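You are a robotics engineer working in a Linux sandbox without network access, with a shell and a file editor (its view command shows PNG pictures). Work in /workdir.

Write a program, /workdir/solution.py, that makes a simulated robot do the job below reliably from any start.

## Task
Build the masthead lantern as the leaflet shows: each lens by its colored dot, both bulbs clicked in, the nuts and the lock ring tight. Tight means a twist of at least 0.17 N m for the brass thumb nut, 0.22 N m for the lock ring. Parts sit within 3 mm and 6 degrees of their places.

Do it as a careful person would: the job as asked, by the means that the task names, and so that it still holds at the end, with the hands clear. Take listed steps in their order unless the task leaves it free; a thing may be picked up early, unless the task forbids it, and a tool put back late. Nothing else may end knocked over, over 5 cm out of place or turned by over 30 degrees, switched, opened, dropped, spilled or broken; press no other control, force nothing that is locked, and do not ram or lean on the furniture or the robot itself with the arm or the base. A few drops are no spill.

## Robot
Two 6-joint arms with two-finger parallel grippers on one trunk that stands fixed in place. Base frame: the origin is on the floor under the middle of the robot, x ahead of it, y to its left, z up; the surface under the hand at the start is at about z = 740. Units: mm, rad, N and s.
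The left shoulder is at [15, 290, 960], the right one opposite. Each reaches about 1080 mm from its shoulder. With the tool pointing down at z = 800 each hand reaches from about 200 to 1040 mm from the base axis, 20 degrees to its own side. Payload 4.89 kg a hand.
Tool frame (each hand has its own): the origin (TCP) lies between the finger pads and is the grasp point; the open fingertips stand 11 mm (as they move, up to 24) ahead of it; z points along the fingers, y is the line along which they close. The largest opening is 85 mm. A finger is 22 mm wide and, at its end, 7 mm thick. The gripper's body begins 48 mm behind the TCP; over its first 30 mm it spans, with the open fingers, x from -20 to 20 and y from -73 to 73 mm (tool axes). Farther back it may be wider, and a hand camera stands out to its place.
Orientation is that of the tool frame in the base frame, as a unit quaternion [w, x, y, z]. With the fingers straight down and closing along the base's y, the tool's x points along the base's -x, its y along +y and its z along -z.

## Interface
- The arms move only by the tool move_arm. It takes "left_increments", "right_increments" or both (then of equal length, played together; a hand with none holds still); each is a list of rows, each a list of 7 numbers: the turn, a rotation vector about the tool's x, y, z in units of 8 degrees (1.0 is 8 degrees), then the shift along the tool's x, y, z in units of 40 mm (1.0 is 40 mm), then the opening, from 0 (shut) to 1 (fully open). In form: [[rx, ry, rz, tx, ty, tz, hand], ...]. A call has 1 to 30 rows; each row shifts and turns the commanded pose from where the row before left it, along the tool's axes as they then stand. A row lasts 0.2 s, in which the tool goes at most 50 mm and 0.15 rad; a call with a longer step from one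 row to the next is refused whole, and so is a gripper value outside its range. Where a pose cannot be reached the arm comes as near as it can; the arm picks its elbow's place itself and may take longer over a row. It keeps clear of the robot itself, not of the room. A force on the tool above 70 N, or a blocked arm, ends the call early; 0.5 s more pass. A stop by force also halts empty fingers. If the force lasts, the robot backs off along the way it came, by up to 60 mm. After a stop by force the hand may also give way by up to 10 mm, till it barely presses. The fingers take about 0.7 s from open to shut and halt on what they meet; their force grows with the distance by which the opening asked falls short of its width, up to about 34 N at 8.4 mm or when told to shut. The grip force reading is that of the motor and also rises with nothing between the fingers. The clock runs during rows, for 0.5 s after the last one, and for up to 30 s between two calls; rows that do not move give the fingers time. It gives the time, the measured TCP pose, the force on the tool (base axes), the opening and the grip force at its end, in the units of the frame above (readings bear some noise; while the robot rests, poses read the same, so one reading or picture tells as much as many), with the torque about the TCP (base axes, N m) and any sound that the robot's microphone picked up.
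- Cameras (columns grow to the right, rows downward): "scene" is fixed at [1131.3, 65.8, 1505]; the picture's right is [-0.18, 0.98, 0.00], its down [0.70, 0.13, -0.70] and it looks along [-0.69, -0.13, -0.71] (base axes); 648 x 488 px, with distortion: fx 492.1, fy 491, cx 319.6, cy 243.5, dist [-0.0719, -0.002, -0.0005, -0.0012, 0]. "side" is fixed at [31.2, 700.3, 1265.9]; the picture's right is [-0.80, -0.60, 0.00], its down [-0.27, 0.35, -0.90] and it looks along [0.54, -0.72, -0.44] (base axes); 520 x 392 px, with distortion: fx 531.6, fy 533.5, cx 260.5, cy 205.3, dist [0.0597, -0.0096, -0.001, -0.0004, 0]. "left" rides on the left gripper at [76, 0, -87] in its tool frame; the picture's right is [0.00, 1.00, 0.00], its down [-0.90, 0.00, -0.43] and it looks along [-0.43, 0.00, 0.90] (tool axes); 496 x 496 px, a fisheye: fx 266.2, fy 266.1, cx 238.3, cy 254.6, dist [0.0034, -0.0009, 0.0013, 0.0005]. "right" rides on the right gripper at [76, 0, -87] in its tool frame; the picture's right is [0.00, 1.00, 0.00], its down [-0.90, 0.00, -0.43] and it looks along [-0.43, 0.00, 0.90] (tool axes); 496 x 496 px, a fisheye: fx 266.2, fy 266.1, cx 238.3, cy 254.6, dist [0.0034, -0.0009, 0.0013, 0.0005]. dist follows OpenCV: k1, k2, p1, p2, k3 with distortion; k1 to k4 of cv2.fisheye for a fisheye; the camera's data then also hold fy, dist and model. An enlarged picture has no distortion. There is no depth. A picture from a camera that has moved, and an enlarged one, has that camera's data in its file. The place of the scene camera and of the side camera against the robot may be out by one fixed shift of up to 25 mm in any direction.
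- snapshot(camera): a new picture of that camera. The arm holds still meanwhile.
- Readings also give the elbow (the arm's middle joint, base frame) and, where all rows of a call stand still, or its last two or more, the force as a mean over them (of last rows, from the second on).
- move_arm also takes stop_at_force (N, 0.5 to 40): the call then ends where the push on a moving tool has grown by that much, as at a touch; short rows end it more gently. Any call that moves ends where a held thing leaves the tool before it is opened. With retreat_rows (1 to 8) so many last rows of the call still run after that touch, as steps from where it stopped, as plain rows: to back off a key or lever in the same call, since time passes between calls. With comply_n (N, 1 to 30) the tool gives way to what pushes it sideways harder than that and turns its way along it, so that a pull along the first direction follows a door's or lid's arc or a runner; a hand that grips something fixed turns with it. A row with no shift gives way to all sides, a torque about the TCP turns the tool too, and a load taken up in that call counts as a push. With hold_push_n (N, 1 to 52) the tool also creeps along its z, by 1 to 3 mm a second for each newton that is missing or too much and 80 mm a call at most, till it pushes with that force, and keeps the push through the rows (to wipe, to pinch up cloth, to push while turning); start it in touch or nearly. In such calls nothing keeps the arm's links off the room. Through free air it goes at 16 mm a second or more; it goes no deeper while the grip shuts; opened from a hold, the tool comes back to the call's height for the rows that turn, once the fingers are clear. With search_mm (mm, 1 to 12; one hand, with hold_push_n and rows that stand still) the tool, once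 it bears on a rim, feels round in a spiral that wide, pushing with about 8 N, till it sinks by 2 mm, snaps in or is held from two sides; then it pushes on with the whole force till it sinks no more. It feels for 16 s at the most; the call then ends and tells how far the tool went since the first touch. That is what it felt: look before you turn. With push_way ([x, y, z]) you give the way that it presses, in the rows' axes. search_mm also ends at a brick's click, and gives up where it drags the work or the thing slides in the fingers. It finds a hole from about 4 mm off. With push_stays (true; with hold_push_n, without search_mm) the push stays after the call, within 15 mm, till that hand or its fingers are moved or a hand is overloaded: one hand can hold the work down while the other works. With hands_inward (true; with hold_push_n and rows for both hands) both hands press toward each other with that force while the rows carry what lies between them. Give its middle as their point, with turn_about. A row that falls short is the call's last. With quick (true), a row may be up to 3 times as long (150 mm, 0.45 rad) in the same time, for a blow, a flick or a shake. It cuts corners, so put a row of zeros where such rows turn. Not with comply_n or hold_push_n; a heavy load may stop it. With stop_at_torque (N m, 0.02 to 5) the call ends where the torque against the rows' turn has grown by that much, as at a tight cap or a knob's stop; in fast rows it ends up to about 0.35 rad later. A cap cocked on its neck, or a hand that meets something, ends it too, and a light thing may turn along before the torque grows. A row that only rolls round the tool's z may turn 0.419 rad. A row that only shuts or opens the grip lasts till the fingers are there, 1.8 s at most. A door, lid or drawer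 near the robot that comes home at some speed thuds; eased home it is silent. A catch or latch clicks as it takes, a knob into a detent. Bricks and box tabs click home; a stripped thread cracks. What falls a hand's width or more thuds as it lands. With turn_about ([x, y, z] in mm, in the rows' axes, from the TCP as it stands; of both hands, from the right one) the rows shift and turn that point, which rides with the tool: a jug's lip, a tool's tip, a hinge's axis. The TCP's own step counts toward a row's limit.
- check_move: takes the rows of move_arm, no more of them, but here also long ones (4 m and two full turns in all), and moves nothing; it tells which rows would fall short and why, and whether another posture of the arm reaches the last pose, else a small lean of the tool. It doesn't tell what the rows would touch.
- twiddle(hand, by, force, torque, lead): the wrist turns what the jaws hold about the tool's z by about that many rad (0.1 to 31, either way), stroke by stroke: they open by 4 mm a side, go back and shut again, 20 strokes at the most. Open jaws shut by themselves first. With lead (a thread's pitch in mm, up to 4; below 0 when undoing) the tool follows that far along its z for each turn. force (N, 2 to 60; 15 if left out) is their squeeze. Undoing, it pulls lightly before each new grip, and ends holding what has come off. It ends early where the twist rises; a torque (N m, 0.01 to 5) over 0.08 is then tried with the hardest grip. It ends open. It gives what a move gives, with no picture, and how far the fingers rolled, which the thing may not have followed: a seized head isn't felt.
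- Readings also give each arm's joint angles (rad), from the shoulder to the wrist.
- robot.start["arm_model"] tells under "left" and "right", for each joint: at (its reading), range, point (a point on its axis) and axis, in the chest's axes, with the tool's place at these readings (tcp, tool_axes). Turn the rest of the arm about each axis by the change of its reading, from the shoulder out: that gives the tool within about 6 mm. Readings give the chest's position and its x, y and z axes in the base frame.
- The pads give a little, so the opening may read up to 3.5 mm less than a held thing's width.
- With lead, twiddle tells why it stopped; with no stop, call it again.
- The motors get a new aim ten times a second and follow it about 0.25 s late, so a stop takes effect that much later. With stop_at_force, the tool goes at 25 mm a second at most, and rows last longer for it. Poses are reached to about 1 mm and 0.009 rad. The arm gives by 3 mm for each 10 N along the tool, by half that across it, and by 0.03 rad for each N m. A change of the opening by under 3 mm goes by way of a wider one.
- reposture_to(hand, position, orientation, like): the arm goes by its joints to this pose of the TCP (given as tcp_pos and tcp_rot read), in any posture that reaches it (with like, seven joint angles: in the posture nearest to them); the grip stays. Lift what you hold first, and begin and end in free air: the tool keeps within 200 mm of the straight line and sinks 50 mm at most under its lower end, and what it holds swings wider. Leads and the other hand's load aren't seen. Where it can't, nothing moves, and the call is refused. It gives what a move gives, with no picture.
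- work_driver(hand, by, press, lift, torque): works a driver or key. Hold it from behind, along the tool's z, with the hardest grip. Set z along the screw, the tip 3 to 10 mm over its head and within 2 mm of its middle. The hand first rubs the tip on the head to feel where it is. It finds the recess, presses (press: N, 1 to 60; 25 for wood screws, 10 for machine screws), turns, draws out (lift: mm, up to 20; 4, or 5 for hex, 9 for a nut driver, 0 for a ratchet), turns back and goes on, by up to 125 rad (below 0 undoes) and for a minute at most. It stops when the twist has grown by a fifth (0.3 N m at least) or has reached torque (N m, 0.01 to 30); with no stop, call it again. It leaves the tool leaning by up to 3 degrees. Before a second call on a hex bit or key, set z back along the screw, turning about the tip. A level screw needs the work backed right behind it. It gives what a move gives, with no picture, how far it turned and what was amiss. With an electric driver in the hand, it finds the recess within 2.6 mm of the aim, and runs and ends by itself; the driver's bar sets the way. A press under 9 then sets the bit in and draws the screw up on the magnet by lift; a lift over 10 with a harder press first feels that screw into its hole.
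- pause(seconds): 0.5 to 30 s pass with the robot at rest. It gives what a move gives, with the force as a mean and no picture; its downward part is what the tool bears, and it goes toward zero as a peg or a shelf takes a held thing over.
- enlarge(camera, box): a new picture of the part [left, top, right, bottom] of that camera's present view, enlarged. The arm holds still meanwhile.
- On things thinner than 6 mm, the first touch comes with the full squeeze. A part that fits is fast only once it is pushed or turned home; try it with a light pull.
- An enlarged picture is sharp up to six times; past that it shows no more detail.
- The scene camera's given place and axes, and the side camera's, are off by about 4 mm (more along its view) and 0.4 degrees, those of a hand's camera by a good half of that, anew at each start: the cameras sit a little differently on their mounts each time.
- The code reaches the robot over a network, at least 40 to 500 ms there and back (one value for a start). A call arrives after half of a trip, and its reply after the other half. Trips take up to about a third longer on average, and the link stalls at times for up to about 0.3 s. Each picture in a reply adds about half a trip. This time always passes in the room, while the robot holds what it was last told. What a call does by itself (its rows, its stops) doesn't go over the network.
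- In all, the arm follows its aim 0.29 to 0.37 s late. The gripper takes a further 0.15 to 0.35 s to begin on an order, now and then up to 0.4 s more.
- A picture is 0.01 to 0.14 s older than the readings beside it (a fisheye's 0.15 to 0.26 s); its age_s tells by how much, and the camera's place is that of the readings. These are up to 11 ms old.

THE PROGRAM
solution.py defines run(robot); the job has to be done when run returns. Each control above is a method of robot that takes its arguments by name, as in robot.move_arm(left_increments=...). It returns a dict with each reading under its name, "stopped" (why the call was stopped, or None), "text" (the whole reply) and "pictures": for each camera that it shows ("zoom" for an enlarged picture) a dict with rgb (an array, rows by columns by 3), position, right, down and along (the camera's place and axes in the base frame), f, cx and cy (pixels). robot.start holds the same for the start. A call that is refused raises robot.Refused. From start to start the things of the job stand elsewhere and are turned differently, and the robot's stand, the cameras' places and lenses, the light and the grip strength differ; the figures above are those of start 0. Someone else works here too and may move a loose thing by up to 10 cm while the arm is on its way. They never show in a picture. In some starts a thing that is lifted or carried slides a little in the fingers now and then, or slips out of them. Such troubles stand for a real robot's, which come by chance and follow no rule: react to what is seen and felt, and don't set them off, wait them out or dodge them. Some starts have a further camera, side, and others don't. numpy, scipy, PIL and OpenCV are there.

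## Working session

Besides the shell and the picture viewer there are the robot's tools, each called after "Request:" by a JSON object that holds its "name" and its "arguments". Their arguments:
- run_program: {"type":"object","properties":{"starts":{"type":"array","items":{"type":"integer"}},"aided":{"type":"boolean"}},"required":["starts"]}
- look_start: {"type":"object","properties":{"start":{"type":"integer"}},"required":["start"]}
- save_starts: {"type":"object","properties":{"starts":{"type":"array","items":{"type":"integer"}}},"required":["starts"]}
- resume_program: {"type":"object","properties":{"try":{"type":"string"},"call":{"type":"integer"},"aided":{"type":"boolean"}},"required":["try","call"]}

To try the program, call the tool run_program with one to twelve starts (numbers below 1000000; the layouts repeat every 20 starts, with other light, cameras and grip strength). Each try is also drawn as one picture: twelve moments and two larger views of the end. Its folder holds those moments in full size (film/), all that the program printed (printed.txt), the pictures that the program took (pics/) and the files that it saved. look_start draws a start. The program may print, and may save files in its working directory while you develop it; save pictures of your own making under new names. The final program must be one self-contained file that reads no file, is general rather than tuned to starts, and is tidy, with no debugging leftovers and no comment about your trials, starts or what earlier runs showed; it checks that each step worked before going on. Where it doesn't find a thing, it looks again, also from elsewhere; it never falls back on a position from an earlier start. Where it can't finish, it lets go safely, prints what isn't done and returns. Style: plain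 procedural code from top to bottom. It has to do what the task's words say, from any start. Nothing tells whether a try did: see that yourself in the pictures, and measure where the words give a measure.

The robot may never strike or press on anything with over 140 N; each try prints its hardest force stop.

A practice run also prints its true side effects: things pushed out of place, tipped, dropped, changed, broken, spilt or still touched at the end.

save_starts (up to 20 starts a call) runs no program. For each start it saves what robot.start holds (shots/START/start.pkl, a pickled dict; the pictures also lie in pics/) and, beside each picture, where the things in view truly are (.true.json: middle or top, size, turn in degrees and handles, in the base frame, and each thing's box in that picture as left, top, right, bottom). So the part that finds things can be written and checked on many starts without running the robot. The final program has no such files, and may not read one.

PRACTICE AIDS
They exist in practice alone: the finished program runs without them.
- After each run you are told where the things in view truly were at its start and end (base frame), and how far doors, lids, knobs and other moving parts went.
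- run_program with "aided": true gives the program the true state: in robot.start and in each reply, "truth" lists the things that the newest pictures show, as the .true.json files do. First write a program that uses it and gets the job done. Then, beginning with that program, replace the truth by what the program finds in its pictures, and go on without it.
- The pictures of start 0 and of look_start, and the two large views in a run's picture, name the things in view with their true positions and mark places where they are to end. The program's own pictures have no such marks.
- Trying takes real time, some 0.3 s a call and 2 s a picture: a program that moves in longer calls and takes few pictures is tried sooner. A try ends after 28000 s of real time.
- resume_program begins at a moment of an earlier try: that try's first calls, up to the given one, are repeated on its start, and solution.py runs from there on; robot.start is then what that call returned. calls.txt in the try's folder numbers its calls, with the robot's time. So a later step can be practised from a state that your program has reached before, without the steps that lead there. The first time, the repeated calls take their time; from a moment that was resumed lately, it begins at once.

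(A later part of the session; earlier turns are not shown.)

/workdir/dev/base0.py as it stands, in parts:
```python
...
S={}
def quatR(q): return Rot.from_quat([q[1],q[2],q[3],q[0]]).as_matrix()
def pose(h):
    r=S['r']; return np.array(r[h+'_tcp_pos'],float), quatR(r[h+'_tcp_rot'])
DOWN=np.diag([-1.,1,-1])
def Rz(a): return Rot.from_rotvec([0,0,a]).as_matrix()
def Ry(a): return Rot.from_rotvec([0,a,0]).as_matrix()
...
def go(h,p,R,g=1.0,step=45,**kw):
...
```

Request:
{"name": "run_program", "arguments": {"starts": [0], "aided": true}}

```text
start 0: the program ran to its end; ended at 5 s after 7 calls; force stops 0; side effects: none; picture: runs/002_start0/film.png
truly, at the start (base frame, mm): lantern base middle [544.0, 50.0, 779.0], turned -157.0 degrees; light screen middle [541.0, -196.0, 778.0], turned 93.0 degrees; light screen middle [453.0, -112.0, 764.0], turned 86.0 degrees; light screen middle [633.0, -397.0, 764.0], turned -27.0 degrees; red lens middle [518.0, 233.0, 764.0], turned -40.0 degrees; green lens middle [475.0, 331.0, 764.0], turned -30.0 degrees; white lens middle [399.0, 220.0, 764.0], turned -145.0 degrees; lantern deck middle [667.0, 307.0, 763.0], turned -122.0 degrees; seal ring middle [679.0, -121.0, 744.0], turned -118.0 degrees; lens dome middle [626.0, -223.0, 760.0], turned -101.0 degrees; wide bulb middle [481.0, -278.0, 758.0], turned -8.0 degrees; slim bulb middle [385.0, -392.0, 759.0], turned 91.0 degrees; brass thumb nut middle [367.0, -98.0, 748.0], turned 107.0 degrees; brass thumb nut middle [404.0, -150.0, 748.0], turned -15.0 degrees; brass thumb nut middle [422.0, -305.0, 748.0], turned 76.0 degrees; lock ring middle [635.0, -315.0, 752.0], turned -149.0 degrees
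truly, at the end (base frame, mm): lantern base middle [544.0, 50.0, 779.0], turned -157.0 degrees; light screen middle [541.0, -196.0, 778.0], turned 93.0 degrees; light screen middle [453.0, -112.0, 764.0], turned 86.0 degrees; light screen middle [633.0, -397.0, 764.0], turned -27.0 degrees; red lens middle [518.0, 233.0, 764.0], turned -40.0 degrees; green lens middle [475.0, 331.0, 764.0], turned -30.0 degrees; white lens middle [399.0, 220.0, 764.0], turned -145.0 degrees; lantern deck middle [667.0, 307.0, 763.0], turned -122.0 degrees; seal ring middle [679.0, -121.0, 744.0], turned -118.0 degrees; lens dome middle [626.0, -223.0, 760.0], turned -101.0 degrees; wide bulb middle [481.0, -278.0, 758.0], turned -8.0 degrees; slim bulb middle [385.0, -392.0, 759.0], turned 91.0 degrees; brass thumb nut middle [367.0, -98.0, 748.0], turned 107.0 degrees; brass thumb nut middle [404.0, -150.0, 748.0], turned -15.0 degrees; brass thumb nut middle [422.0, -305.0, 748.0], turned 76.0 degrees; lock ring middle [635.0, -315.0, 752.0], turned -149.0 degrees
 'tilt': 0, 'foot_top_z': [740.0, 777.0]}, {'name': 'brass thumb nut', 'centre': [367.0, -98.0, 748.0], 'size': [24.0, 24.0, 16.0], 'yaw': 107.0, 'tilt': 0, 'foot_top_z': [740.0, 756.0]}, {'name': 'brass thumb nut', 'centre': [404.0, -150.0, 748.0], 'size': [24.0, 24.0, 16.0], 'yaw': -15.0, 'tilt': 0, 'foot_top_z': [740.0, 756.0]}, {'name': 'brass thumb nut', 'centre': [422.0, -305.0, 748.0], 'size': [24.0, 24.0, 16.0], 'yaw': 76.0, 'tilt': 0, 'foot_top_z': [740.0, 756.0]}, {'name': 'lock ring', 'centre': [635.0, -315.0, 752.0], 'size': [58.0, 58.0, 23.0], 'yaw': -149.0, 'tilt': 0, 'foot_top_z': [740.0, 763.0]}]
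2.08 times; it has an f, cx and cy of its own
{'position': array([  31.2,  700.3, 1265.9]), 'right': array([-0.8004, -0.5995,  0.    ]), 'down': array([-0.265 ,  0.3537, -0.897 ]), 'along': array([ 0.5378, -0.718 , -0.4419]), 'f': 1105.2, 'cx': 497.8, 'cy': 319.7, 'age_s': 0.047, 'rgb': (392, 520, 3)}
dict_keys(['stopped', 'text', '2.08 times; it has an f, cx and cy of its own', 'truth', 'pictures'])
go left [ 740   30 1000] err [ 1.1 -0.8  0.2] [-0.05  0.18  0.22] None [] 2.1
time_s: 2.1
left_tcp_pos: [741.1, 29.2, 1000.2]
left_tcp_rot: [0.215, -0.002, 0.977, 0.0]
left_ft_force: [0.1, -0.2, 0.8]
left_moment: [-0.03, 0.02, 0.0]
left_width: 85.3
left_grip_force: 0.0
left_joint angles: [0.4, 0.564, 0.0, 1.368, 2.335, 1.735, 0.37]
left_elbow: [269.1, 326.8, 1319.3]
right_tcp_pos: [533.6, -411.3, 1014.8]
right_tcp_rot: [-0.001, -0.001, 1.0, 0.001]
right_ft_force: [0.2, -1.1, 0.0]
right_moment: [0.05, 0.0, 0.0]
right_width: 85.2
right_grip_force: 0.0
right_joint angles: [-0.269, -0.038, 0.0, 1.939, 1.901, 1.569, -0.271]
right_elbow: [45.1, -406.2, 1384.4]
left joints allow a turn about the tool's z of: [3.316, -2.618]
chest position: [0.3, -0.2, 959.9]
chest axes: [[1.0, -0.0001, -0.0001], [0.0001, 1.0, 0.0001], [0.0001, -0.0001, 1.0]]
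taken
0.76 times; it has an f, cx and cy of its own
{'position': array([ 635.3,   29.2, 1046.6]), 'right': array([-0.004 ,  1.    , -0.0018]), 'down': array([0.6363, 0.004 , 0.7714]), 'along': array([ 0.7714,  0.002 , -0.6363]), 'f': 203.2, 'cx': 222.6, 'cy': 313.3, 'age_s': 0.23, 'rgb': (496, 496, 3)}
go left [600  50 900] err [-0.3  0.6 -0.4] [ 0.11 -0.34 -0.34] None [] 4.2
{'position': array([523.3,  51.6, 986.3]), 'right': array([0.0029, 1.    , 0.0014]), 'down': array([ 0.9019, -0.0033,  0.432 ]), 'along': array([ 0.432 ,  0.    , -0.9019]), 'f': 506.0, 'cx': 243.0, 'cy': 484.2, 'age_s': 0.238, 'rgb': (496, 496, 3)}
```

```bash
cd /workdir; ls -R runs | head -60; cat runs/002_start0/calls.txt; head -c 600 runs/002_start0/printed.txt
```

```text
runs:
002_start0

runs/002_start0:
calls.txt
film
film.png
pics
printed.txt
solution.py

runs/002_start0/film:
00_0s.png
01_0s.png
02_0s.png
03_0s.png
04_0s.png
05_0s.png
06_5s.png
07_5s.png
08_5s.png
09_5s.png
10_5s.png
11_5s.png

runs/002_start0/pics:
000_left.json
000_left.png
000_right.json
000_right.png
000_scene.json
000_scene.png
000_side.json
000_side.png
001_zoom.json
001_zoom.png
003_left.json
003_left.png
004_zoom.json
004_zoom.png
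006_left.json
006_left.png
007_zoom.json
007_zoom.png
1 0.1 s enlarge
2 2.1 s move_arm
3 2.3 s snapshot
4 2.4 s enlarge
5 4.2 s move_arm
6 4.3 s snapshot
7 4.5 s enlarge
['Refused', 'start']
[{'name': 'lantern base', 'centre': [544.0, 50.0, 779.0], 'size': [144.0, 144.0, 78.0], 'yaw': -157.0, 'tilt': 0, 'foot_top_z': [740.0, 817.0]}, {'name': 'light screen', 'centre': [541.0, -196.0, 778.0], 'size': [49.0, 13.0, 48.0], 'yaw': 93.0, 'tilt': 0, 'foot_top_z': [754.0, 802.0]}, {'name': 'light screen', 'centre': [453.0, -112.0, 764.0], 'size': [49.0, 13.0, 48.0], 'yaw': 86.0, 'tilt': 0, 'foot_top_z': [740.0, 788.0]}, {'name': 'light screen', 'centre': [633.0, -397.0, 764.0], 'size': [49.0, 13.0, 48.0], 'yaw': -27.0, 'tilt': 0, 'foot_top_z': [740.0, 788.0]}, {'name'
```

```bash
cd /workdir && cat > dev/mont.py <<'E'
import sys
from PIL import Image
def mont(files,out,cols=3,scale=1.0):
    ims=[Image.open(f).convert('RGB') if isinstance(f,str) else Image.fromarray(f) for f in files]
    ims=[im.resize((int(im.width*scale),int(im.height*scale)),Image.LANCZOS) for im in ims]
    w=max(i.width for i in ims);h=max(i.height for i in ims)
    cols=min(cols,len(ims))
    M=Image.new('RGB',(w*cols,h*((len(ims)+cols-1)//cols)))
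    for i,im in enumerate(ims): M.paste(im,((i%cols)*w,(i//cols)*h))
    M.save(out)
if __name__=='__main__':
    mont(sys.argv[4:],sys.argv[1],int(sys.argv[2]),float(sys.argv[3]))
E
python3 dev/mont.py tmp/m.png 3 1 runs/002_start0/pics/00[1-7]*.png
```

```text
(no output)
```

View /workdir/tmp/m.png

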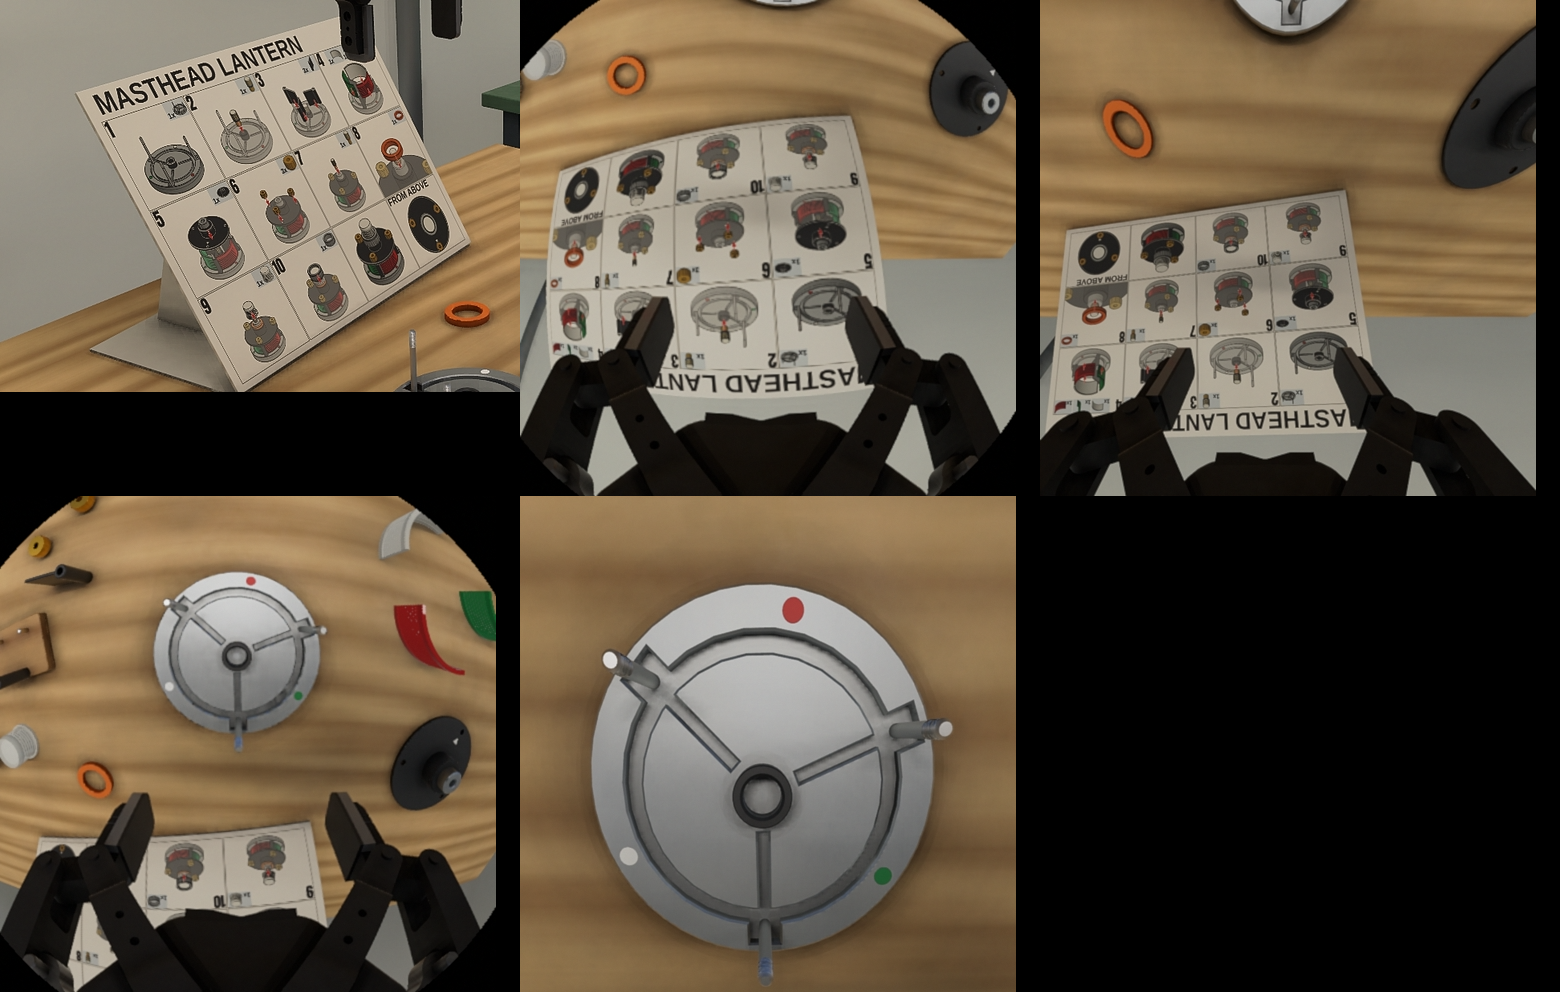

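```bash
cd /workdir && cat >> dev/base0.py <<'E'
def project(pic,P):
    P=np.atleast_2d(np.array(P,float))-pic['position']
    x,y,z=P@pic['right'],P@pic['down'],P@pic['along']
    m=pic.get('model')
    if m=='fisheye':
        r=np.hypot(x,y); th=np.arctan2(r,z); k=pic['dist']
        d=th*(1+k[0]*th**2+k[1]*th**4+k[2]*th**6+k[3]*th**8)/np.maximum(r,1e-9)
        a,b=x*d,y*d
    elif m=='radial':
        a,b=x/z,y/z; k=pic['dist']; r2=a*a+b*b; s=1+k[0]*r2+k[1]*r2**2+k[4]*r2**3
        a,b=a*s+2*k[2]*a*b+k[3]*(r2+2*a*a), b*s+k[2]*(r2+2*b*b)+2*k[3]*a*b
    else: a,b=x/z,y/z
    return np.stack([a*pic['f']+pic['cx'],b*pic.get('fy',pic['f'])+pic['cy']],-1)
def camnow(h):
    p0=S['robot'].start['pictures'][h]; 
    if h not in('left','right'): return p0
    t0=np.array(S['robot'].start[h+'_tcp_pos']);R0=quatR(S['robot'].start[h+'_tcp_rot'])
    t,R=pose(h); M=R@R0.T
    c=dict(p0); c['position']=t+M@(p0['position']-t0)
    for k in('right','down','along'): c[k]=M@p0[k]
    return c
def zoom(h,P,rad):
    c=camnow(h); P=np.array(P,float)
    u=project(c,P)[0]; r=c['f']*rad/np.linalg.norm(P-c['position'])
    H,W=c['rgb'].shape[:2]
    box=[int(max(0,u[0]-r)),int(max(0,u[1]-r)),int(min(W,u[0]+r)),int(min(H,u[1]+r))]
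    return S['robot'].enlarge(camera=h,box=box)['pictures']['zoom']
E
cat dev/base0.py > solution.py; cat >> solution.py <<'E'
def run(robot):
    S['robot']=robot; S['r']=robot.start
    r=go('left',[760,-30,1040],DOWN@Ry(np.radians(-45)))
    r=robot.snapshot(camera='left')
    for j in range(3):
        for i in range(4):
            x=75+i*83;y=70+j*70
            robot.enlarge(camera='left',box=[x-15,y-15,x+95,y+95])
E
```

```text
(no output)
```

Request:
{"name": "run_program", "arguments": {"starts": [0], "aided": true}}

```text
start 0: the program ran to its end; ended at 4 s after 14 calls; force stops 0; side effects: none; picture: runs/003_start0/film.png
truly, at the start (base frame, mm): lantern base middle [544.0, 50.0, 779.0], turned -157.0 degrees; light screen middle [541.0, -196.0, 778.0], turned 93.0 degrees; light screen middle [453.0, -112.0, 764.0], turned 86.0 degrees; light screen middle [633.0, -397.0, 764.0], turned -27.0 degrees; red lens middle [518.0, 233.0, 764.0], turned -40.0 degrees; green lens middle [475.0, 331.0, 764.0], turned -30.0 degrees; white lens middle [399.0, 220.0, 764.0], turned -145.0 degrees; lantern deck middle [667.0, 307.0, 763.0], turned -122.0 degrees; seal ring middle [679.0, -121.0, 744.0], turned -118.0 degrees; lens dome middle [626.0, -223.0, 760.0], turned -101.0 degrees; wide bulb middle [481.0, -278.0, 758.0], turned -8.0 degrees; slim bulb middle [385.0, -392.0, 759.0], turned 91.0 degrees; brass thumb nut middle [367.0, -98.0, 748.0], turned 107.0 degrees; brass thumb nut middle [404.0, -150.0, 748.0], turned -15.0 degrees; brass thumb nut middle [422.0, -305.0, 748.0], turned 76.0 degrees; lock ring middle [635.0, -315.0, 752.0], turned -149.0 degrees
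truly, at the end (base frame, mm): lantern base middle [544.0, 50.0, 779.0], turned -157.0 degrees; light screen middle [541.0, -196.0, 778.0], turned 93.0 degrees; light screen middle [453.0, -112.0, 764.0], turned 86.0 degrees; light screen middle [633.0, -397.0, 764.0], turned -27.0 degrees; red lens middle [518.0, 233.0, 764.0], turned -40.0 degrees; green lens middle [475.0, 331.0, 764.0], turned -30.0 degrees; white lens middle [399.0, 220.0, 764.0], turned -145.0 degrees; lantern deck middle [667.0, 307.0, 763.0], turned -122.0 degrees; seal ring middle [679.0, -121.0, 744.0], turned -118.0 degrees; lens dome middle [626.0, -223.0, 760.0], turned -101.0 degrees; wide bulb middle [481.0, -278.0, 758.0], turned -8.0 degrees; slim bulb middle [385.0, -392.0, 759.0], turned 91.0 degrees; brass thumb nut middle [367.0, -98.0, 748.0], turned 107.0 degrees; brass thumb nut middle [404.0, -150.0, 748.0], turned -15.0 degrees; brass thumb nut middle [422.0, -305.0, 748.0], turned 76.0 degrees; lock ring middle [635.0, -315.0, 752.0], turned -149.0 degrees
go left [ 760  -30 1040] err [ 0.7 -0.8  0.2] [0.11 0.23 0.04] None [] 2.0
```

```bash
cd /workdir && python3 dev/mont.py tmp/m.png 4 1 runs/003_start0/pics/*zoom.png && python3 -c "
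from PIL import Image
Image.open('tmp/m.png').rotate(180).save('tmp/m.png')"
```

```text
(no output)
```

View /workdir/tmp/m.png

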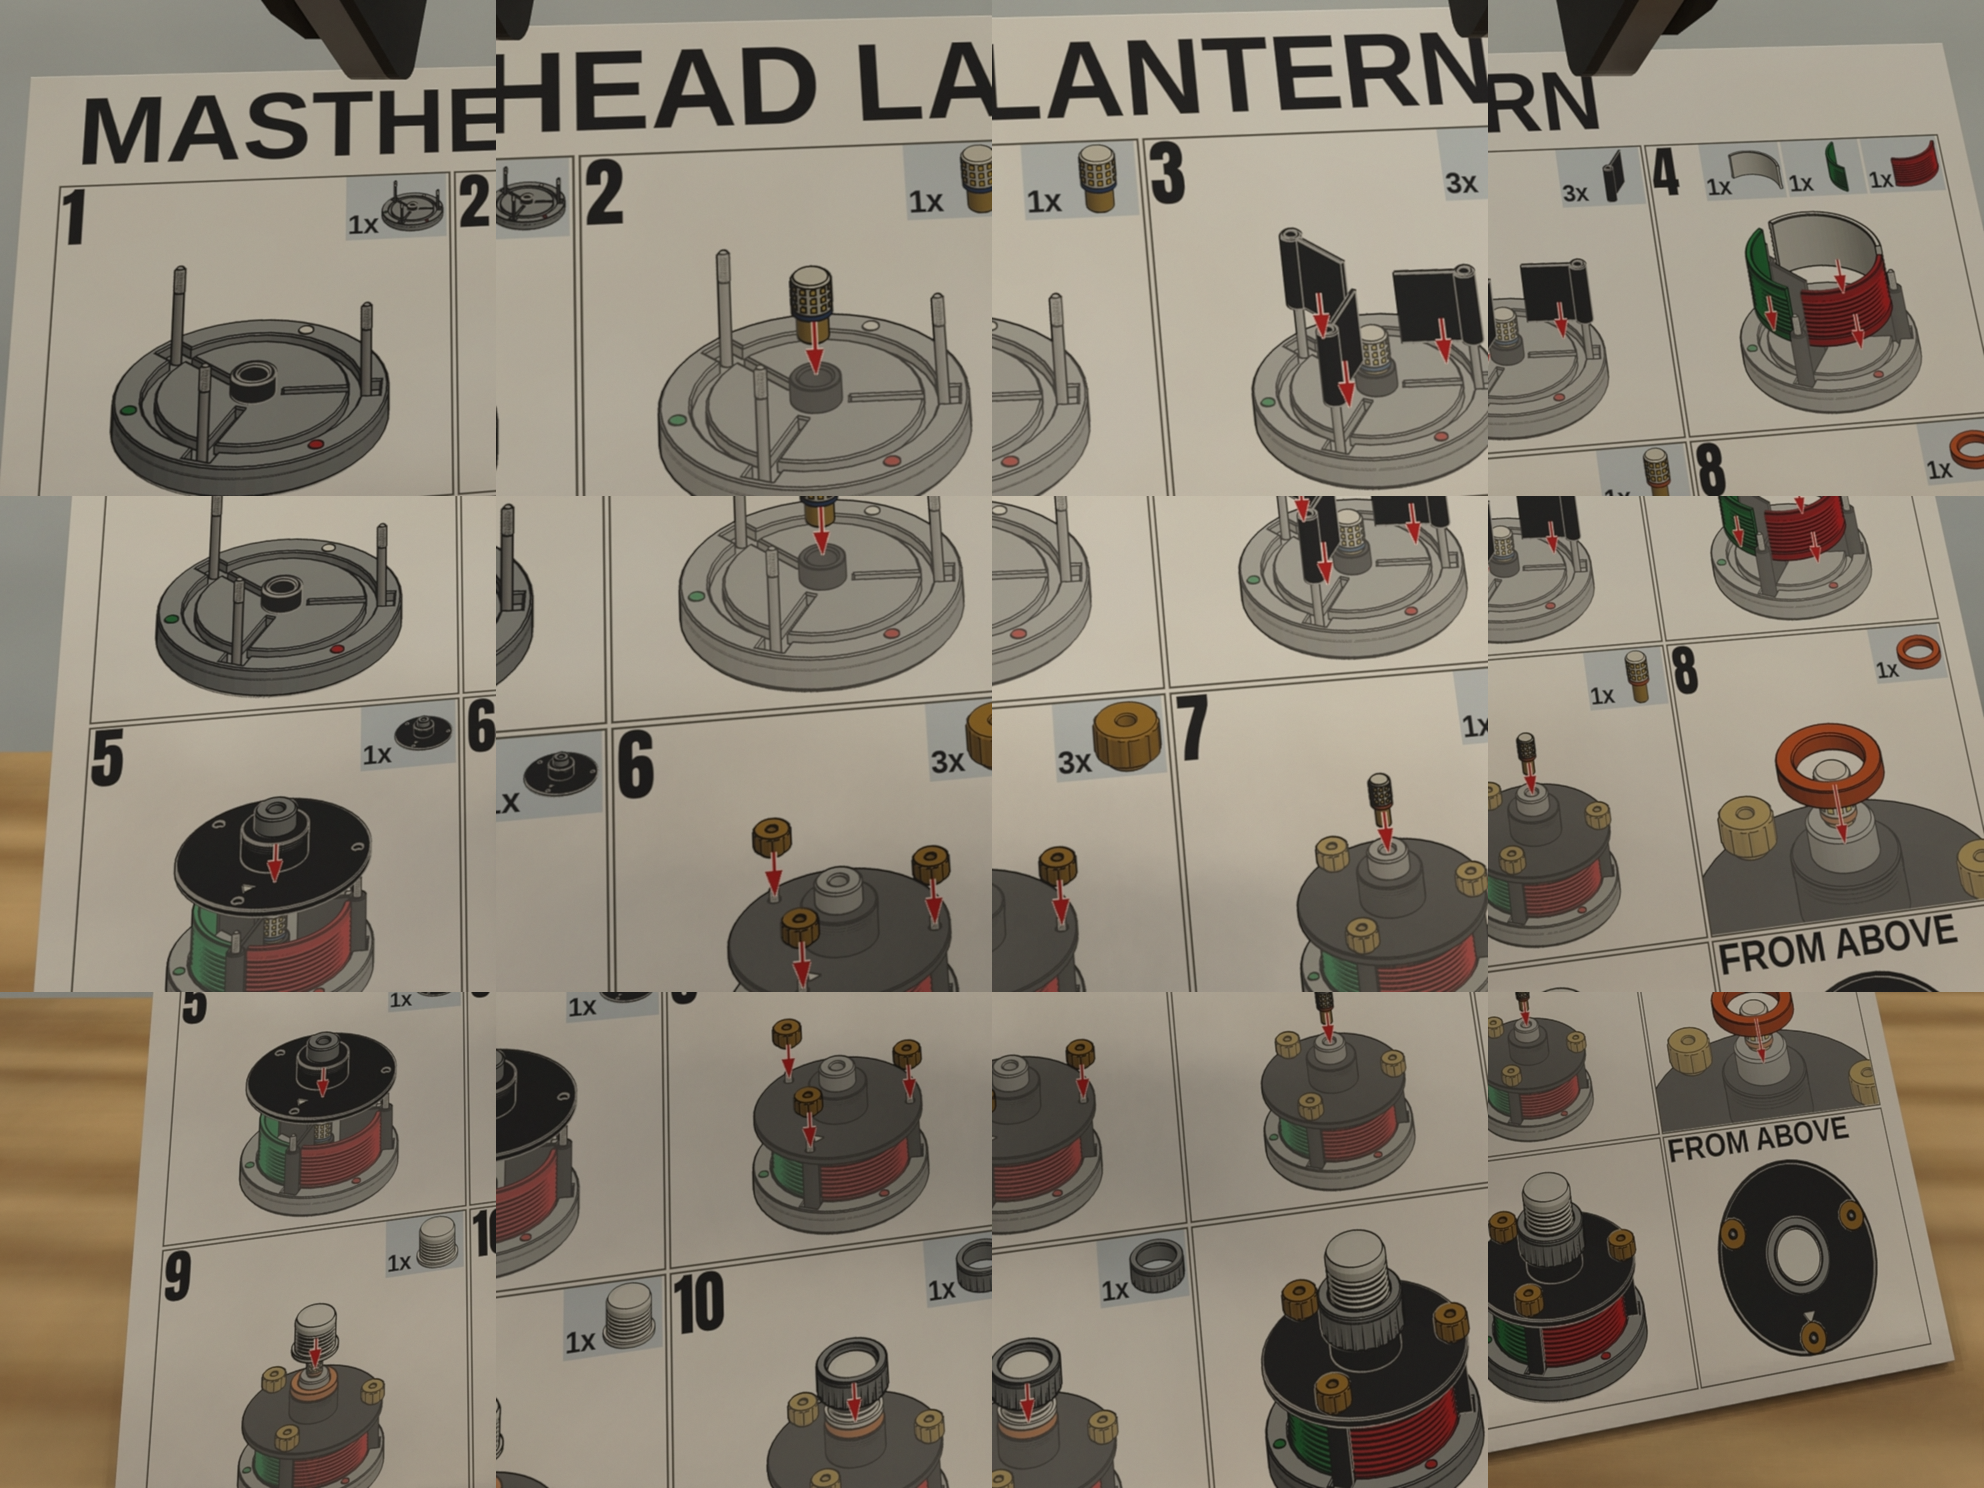

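```bash
cd /workdir && cat dev/base0.py > solution.py; cat >> solution.py <<'E'
def campose(P,dist,yaw,tilt):
    # tool pose so that the camera axis passes through P; tilt = camera axis from vertical
    R=Rz(yaw)@DOWN@Ry(np.radians(25.5-tilt))
    along=R@np.array([-0.43,0,0.903])
    c=np.array(P,float)-along*dist
    return c-R@np.array([76,0,-87.]),R
def run(robot):
    S['robot']=robot; S['r']=robot.start
    T={}
    for t in robot.start['truth']: T.setdefault(t['name'],[]).append(t)
    out={}
    def look(h,name,i,rad,views):
        P=T[name][i]['centre']
        for d,yaw,tilt in views:
            p,R=campose(P,d,np.radians(yaw),tilt)
            go(h,p,R)
            out[f'{name}{i}_{yaw}_{tilt}']=zoom(h,P,rad)
    look('left','lantern base',0,90,[(240,0,0),(260,-50,55)])
    look('left','lantern deck',0,85,[(240,0,0),(260,0,58)])
    look('left','red lens',0,55,[(240,0,0),(260,-50,58)])
    look('left','white lens',0,60,[(240,0,0),(260,-60,58)])
    go('left',[500,400,1050],DOWN)
    for n,i,rad in [('light screen',2,38),('lock ring',0,38),('lens dome',0,35),('seal ring',0,30),('wide bulb',0,24),('slim bulb',0,24),('brass thumb nut',2,20)]:
        look('right',n,i,rad,[(220,0,0),(260,40,58)])
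    pickle.dump(out,open('views.pkl','wb'))
E
```

```text
(no output)
```

Request:
{"name": "run_program", "arguments": {"starts": [0], "aided": true}}

```text
start 0: the program ran to its end; ended at 62 s after 45 calls; force stops 0; side effects: none; picture: runs/004_start0/film.png
truly, at the start (base frame, mm): lantern base middle [544.0, 50.0, 779.0], turned -157.0 degrees; light screen middle [541.0, -196.0, 778.0], turned 93.0 degrees; light screen middle [453.0, -112.0, 764.0], turned 86.0 degrees; light screen middle [633.0, -397.0, 764.0], turned -27.0 degrees; red lens middle [518.0, 233.0, 764.0], turned -40.0 degrees; green lens middle [475.0, 331.0, 764.0], turned -30.0 degrees; white lens middle [399.0, 220.0, 764.0], turned -145.0 degrees; lantern deck middle [667.0, 307.0, 763.0], turned -122.0 degrees; seal ring middle [679.0, -121.0, 744.0], turned -118.0 degrees; lens dome middle [626.0, -223.0, 760.0], turned -101.0 degrees; wide bulb middle [481.0, -278.0, 758.0], turned -8.0 degrees; slim bulb middle [385.0, -392.0, 759.0], turned 91.0 degrees; brass thumb nut middle [367.0, -98.0, 748.0], turned 107.0 degrees; brass thumb nut middle [404.0, -150.0, 748.0], turned -15.0 degrees; brass thumb nut middle [422.0, -305.0, 748.0], turned 76.0 degrees; lock ring middle [635.0, -315.0, 752.0], turned -149.0 degrees
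truly, at the end (base frame, mm): lantern base middle [544.0, 50.0, 779.0], turned -157.0 degrees; light screen middle [541.0, -196.0, 778.0], turned 93.0 degrees; light screen middle [453.0, -112.0, 764.0], turned 86.0 degrees; light screen middle [633.0, -397.0, 764.0], turned -27.0 degrees; red lens middle [518.0, 233.0, 764.0], turned -40.0 degrees; green lens middle [475.0, 331.0, 764.0], turned -30.0 degrees; white lens middle [399.0, 220.0, 764.0], turned -145.0 degrees; lantern deck middle [667.0, 307.0, 763.0], turned -122.0 degrees; seal ring middle [679.0, -121.0, 744.0], turned -118.0 degrees; lens dome middle [626.0, -223.0, 760.0], turned -101.0 degrees; wide bulb middle [481.0, -278.0, 758.0], turned -8.0 degrees; slim bulb middle [385.0, -392.0, 759.0], turned 91.0 degrees; brass thumb nut middle [367.0, -98.0, 748.0], turned 107.0 degrees; brass thumb nut middle [404.0, -150.0, 748.0], turned -15.0 degrees; brass thumb nut middle [422.0, -305.0, 748.0], turned 76.0 degrees; lock ring middle [635.0, -315.0, 752.0], turned -149.0 degrees
go left [575.3  50.  907.8] err [0.7  0.4  0.61] [ 0.2  -0.21 -0.16] None [] 1.8
go left [477.2 129.6 890. ] err [-2.3  -1.31 -0.49] [-0.04 -0.12  0.23] None [] 4.8
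go left [698.3 307.  891.8] err [ 1.5  -0.6  -1.49] [-0.5   0.15 -0.12] None [] 7.7
go left [557.4 307.  868.4] err [-0.  -1.  -0.5] [ 0.28 -0.02 -0.16] None [] 10.3
go left [549.3 233.  892.8] err [-0.7   1.4   0.81] [0.03 0.04 0.11] None [] 13.1
go left [447.6 317.  869.4] err [ 0.95 -0.06 -0.  ] [ 0.1  -0.06  0.16] None [] 16.1
go left [430.3 220.  892.8] err [-0.4   0.    0.31] [ 0.06  0.04 -0.25] None [] 19.2
go left [344.2 314.9 869.4] err [ 6.6  -5.91  0.4 ] [2.   3.94 4.09] None [] 22.3
go left [ 500  400 1050] err [-0.3  0.1  0.1] [0.11 0.   0.  ] None [] 24.9
go right [ 664.3 -397.   872.8] err [-0.88 -1.2   0.91] [0.14 0.15 0.09] None [] 26.8
go right [ 549.  -467.4  869.4] err [-0.24  1.75 -0.5 ] [-0.3  -0.12 -0.01] None [] 29.6
go right [ 666.3 -315.   860.8] err [ 1.02 -1.1   1.01] [-0.22 -0.09  0.05] None [] 32.4
go right [ 551.  -385.4  857.4] err [ 1.06  0.85 -2.3 ] [ 0.2   0.1  -0.24] None [] 35.1
go right [ 657.3 -223.   868.8] err [-2.58  1.4   0.81] [-0.04 -0.21  0.36] None [] 37.9
go right [ 542.  -293.4  865.4] err [1.46 0.45 1.1 ] [-0.    0.14 -0.05] None [] 40.7
go right [ 710.3 -121.   852.8] err [-0.28 -0.5  -0.19] [ 0.04  0.04 -0.36] None [] 43.4
go right [ 595.  -191.4  849.4] err [ 1.46 -1.05 -0.3 ] [-0.05 -0.15  0.04] None [] 46.2
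go right [ 512.3 -278.   866.8] err [-1.68 -0.3   1.21] [ 0.36 -0.21  0.04] None [] 49.0
go right [ 397.  -348.4  863.4] err [7.86 1.95 1.2 ] [-1.15  2.4  -1.52] None [] 51.7
go right [ 416.3 -392.   867.8] err [-0.78  0.5  -0.89] [-0.04  0.15  0.36] None [] 54.5
go right [ 301.  -462.4  864.4] err [24.56 17.35 -0.6 ] [-4.37 12.49 -8.4 ] None [] 57.1
go right [ 453.3 -305.   856.8] err [ 0.92 -2.5   0.11] [-0.22 -0.21  0.05] None [] 59.4
go right [ 338.  -375.4  853.4] err [25.96 17.35  0.2 ] [-4.58 12.93 -8.63] None [] 62.2
```

```bash
cd /workdir && ls runs/004_start0 && F=(runs/004_start0/pics/*zoom.png); python3 dev/mont.py tmp/m.png 4 1 ${F[@]:0:8}; python3 dev/mont.py tmp/m2.png 4 1 ${F[@]:8}
```

```text
calls.txt
film
film.png
pics
printed.txt
solution.py
views.pkl
```

View /workdir/tmp/m.png

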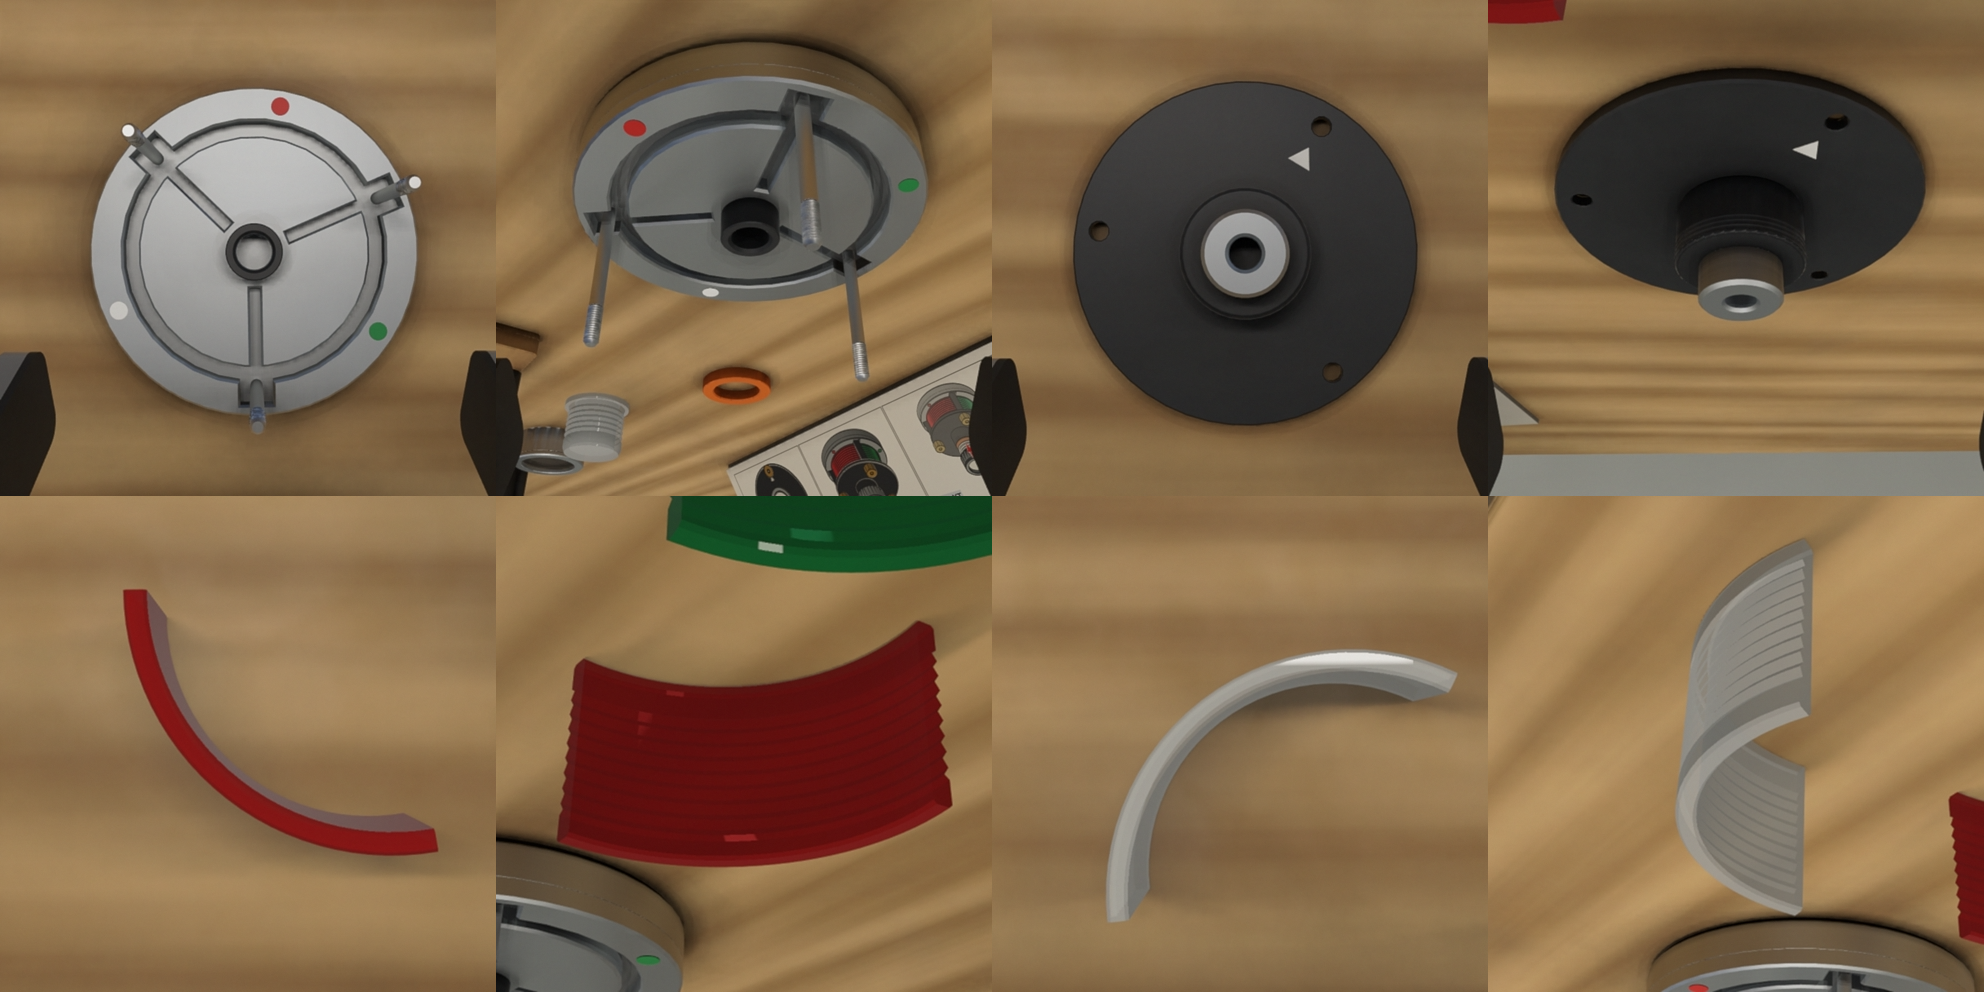

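View /workdir/tmp/m2.png

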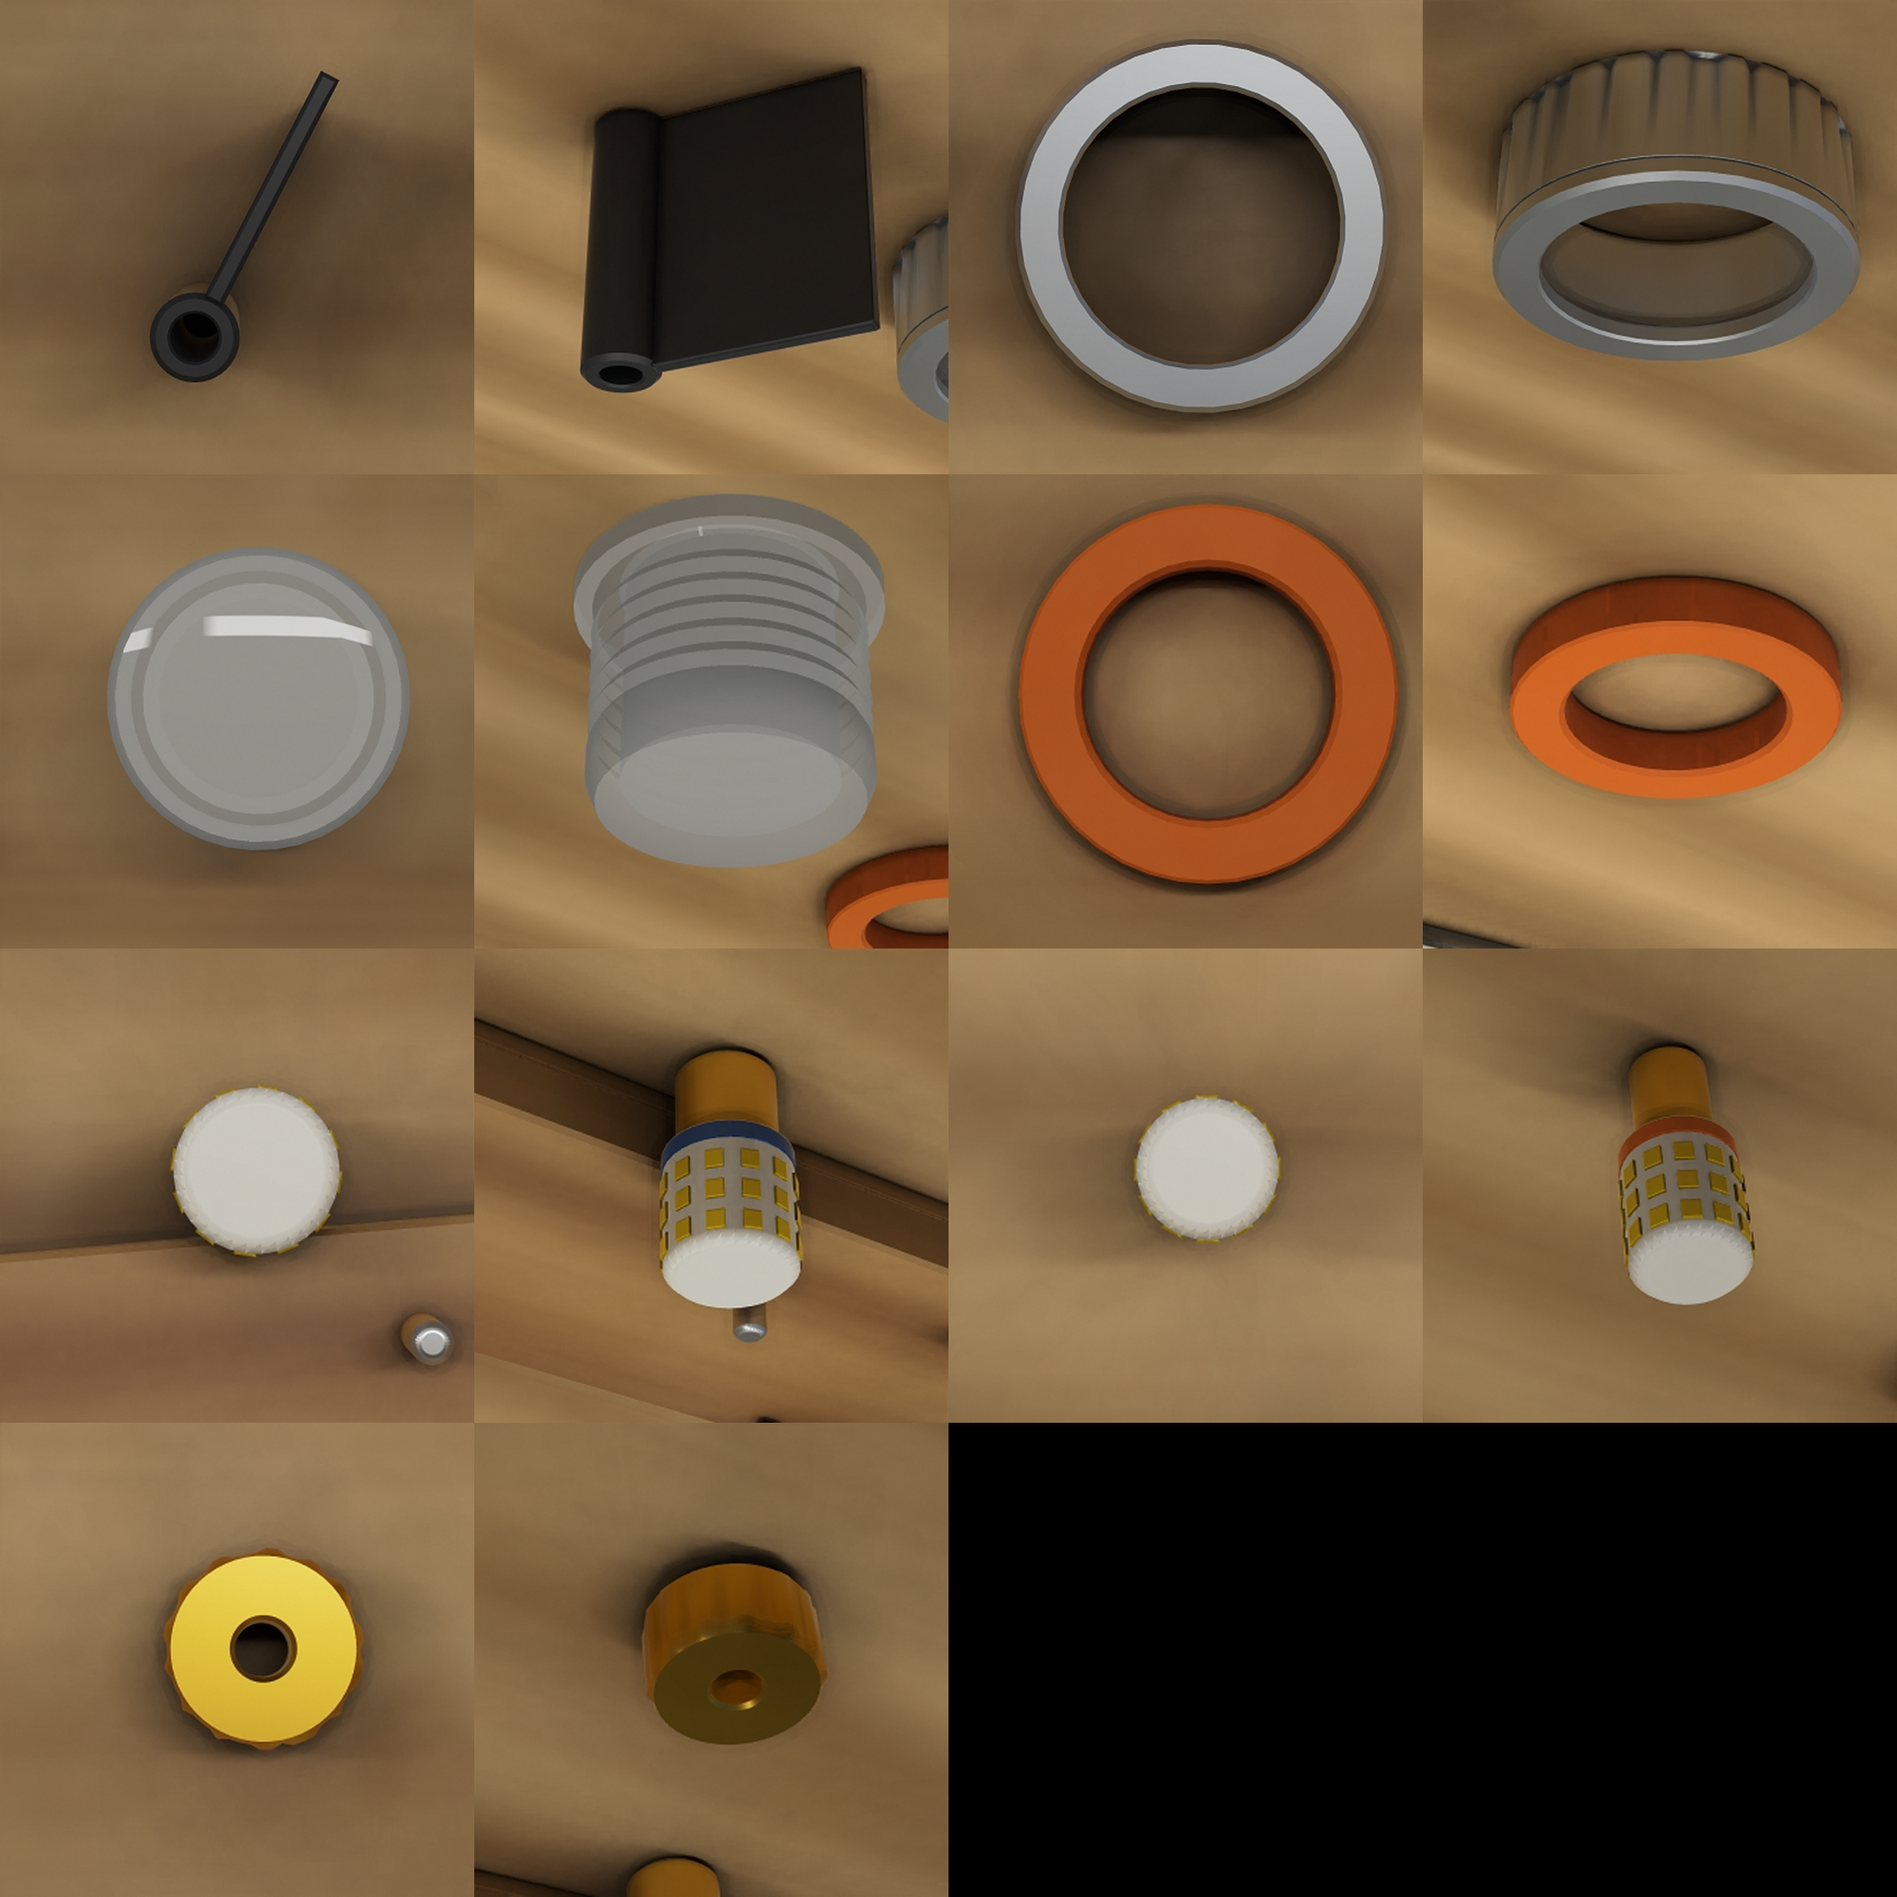

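```bash
cd /workdir && cat >> dev/base0.py <<'E'
def campose(P,dist,yaw,tilt):
    R=Rz(yaw)@DOWN@Ry(np.radians(25.5-tilt))
    along=R@np.array([-0.43,0,0.903])
    c=np.array(P,float)-along*dist
    return c-R@np.array([76,0,-87.]),R
def mv(h,rows,**kw):
    S['r']=S['robot'].move_arm(**{h+'_increments':[[float(x) for x in r] for r in rows]},**kw); return S['r']
E
cat dev/base0.py > solution.py; cat >> solution.py <<'E'
def run(robot):
    S['robot']=robot; S['r']=robot.start
    np.set_printoptions(precision=2,suppress=True,linewidth=200)
    B=[t for t in robot.start['truth'] if t['name']=='lantern base'][0]['centre']
    h='left'
    go(h,[B[0],B[1],900],DOWN)
    def show(tag):
        p,R=pose(h); print(tag,p-[B[0],B[1],900],np.degrees(Rot.from_matrix(R@DOWN.T).as_rotvec()),S['r'][h+'_ft_force'],S['r'][h+'_moment'],S['r']['time_s'])
    for i in range(3): mv(h,[[0,0,0,0,0,0,1]]); show('zero')
    mv(h,[[0,0,0,0,0,0,1]]*5); show('zero5'); print(S['r']['text'])
    S['r']=robot.pause(seconds=1); show('pause'); print(S['r'].keys())
    for ax in (3,4,5):
        for d in [.3]*4+[-.3]*5:
            row=[0,0,0,0,0,0,1]; row[ax]=d/40
            mv(h,[row]); show(f'ax{ax} {d}')
    for d in [.2]*3+[-.2]*4:
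        mv(h,[[0,0,d/8,0,0,0,1]]); show(f'rz {d}')
    for d in [10]*3+[-10]*3:
        mv(h,[[0,0,0,0,0,d/40,1]]); show(f'z {d}')
    print(robot.check_move(left_increments=[[0,0,30,0,0,0,1]]))
    out=[]
    for h in ['left','right']:
        for d,yaw,tilt in [(240,0,0),(240,0,25.5),(300,0,40),(240,-60,25.5),(240,-120,25.5),(260,-120,0),(350,0,10),(240,60,25.5),(240,120,25.5),(260,120,5)]:
            p,R=campose(B,d,np.radians(yaw),tilt)
            go(h,p,R)
            z=zoom(h,B,88)
            out.append((h,z,pose(h),S['r'][h+'_joint angles']))
        go(h,[500,400 if h=='left' else -400,1050],DOWN)
    pickle.dump(out,open('views.pkl','wb'))
E
```

```text
(no output)
```

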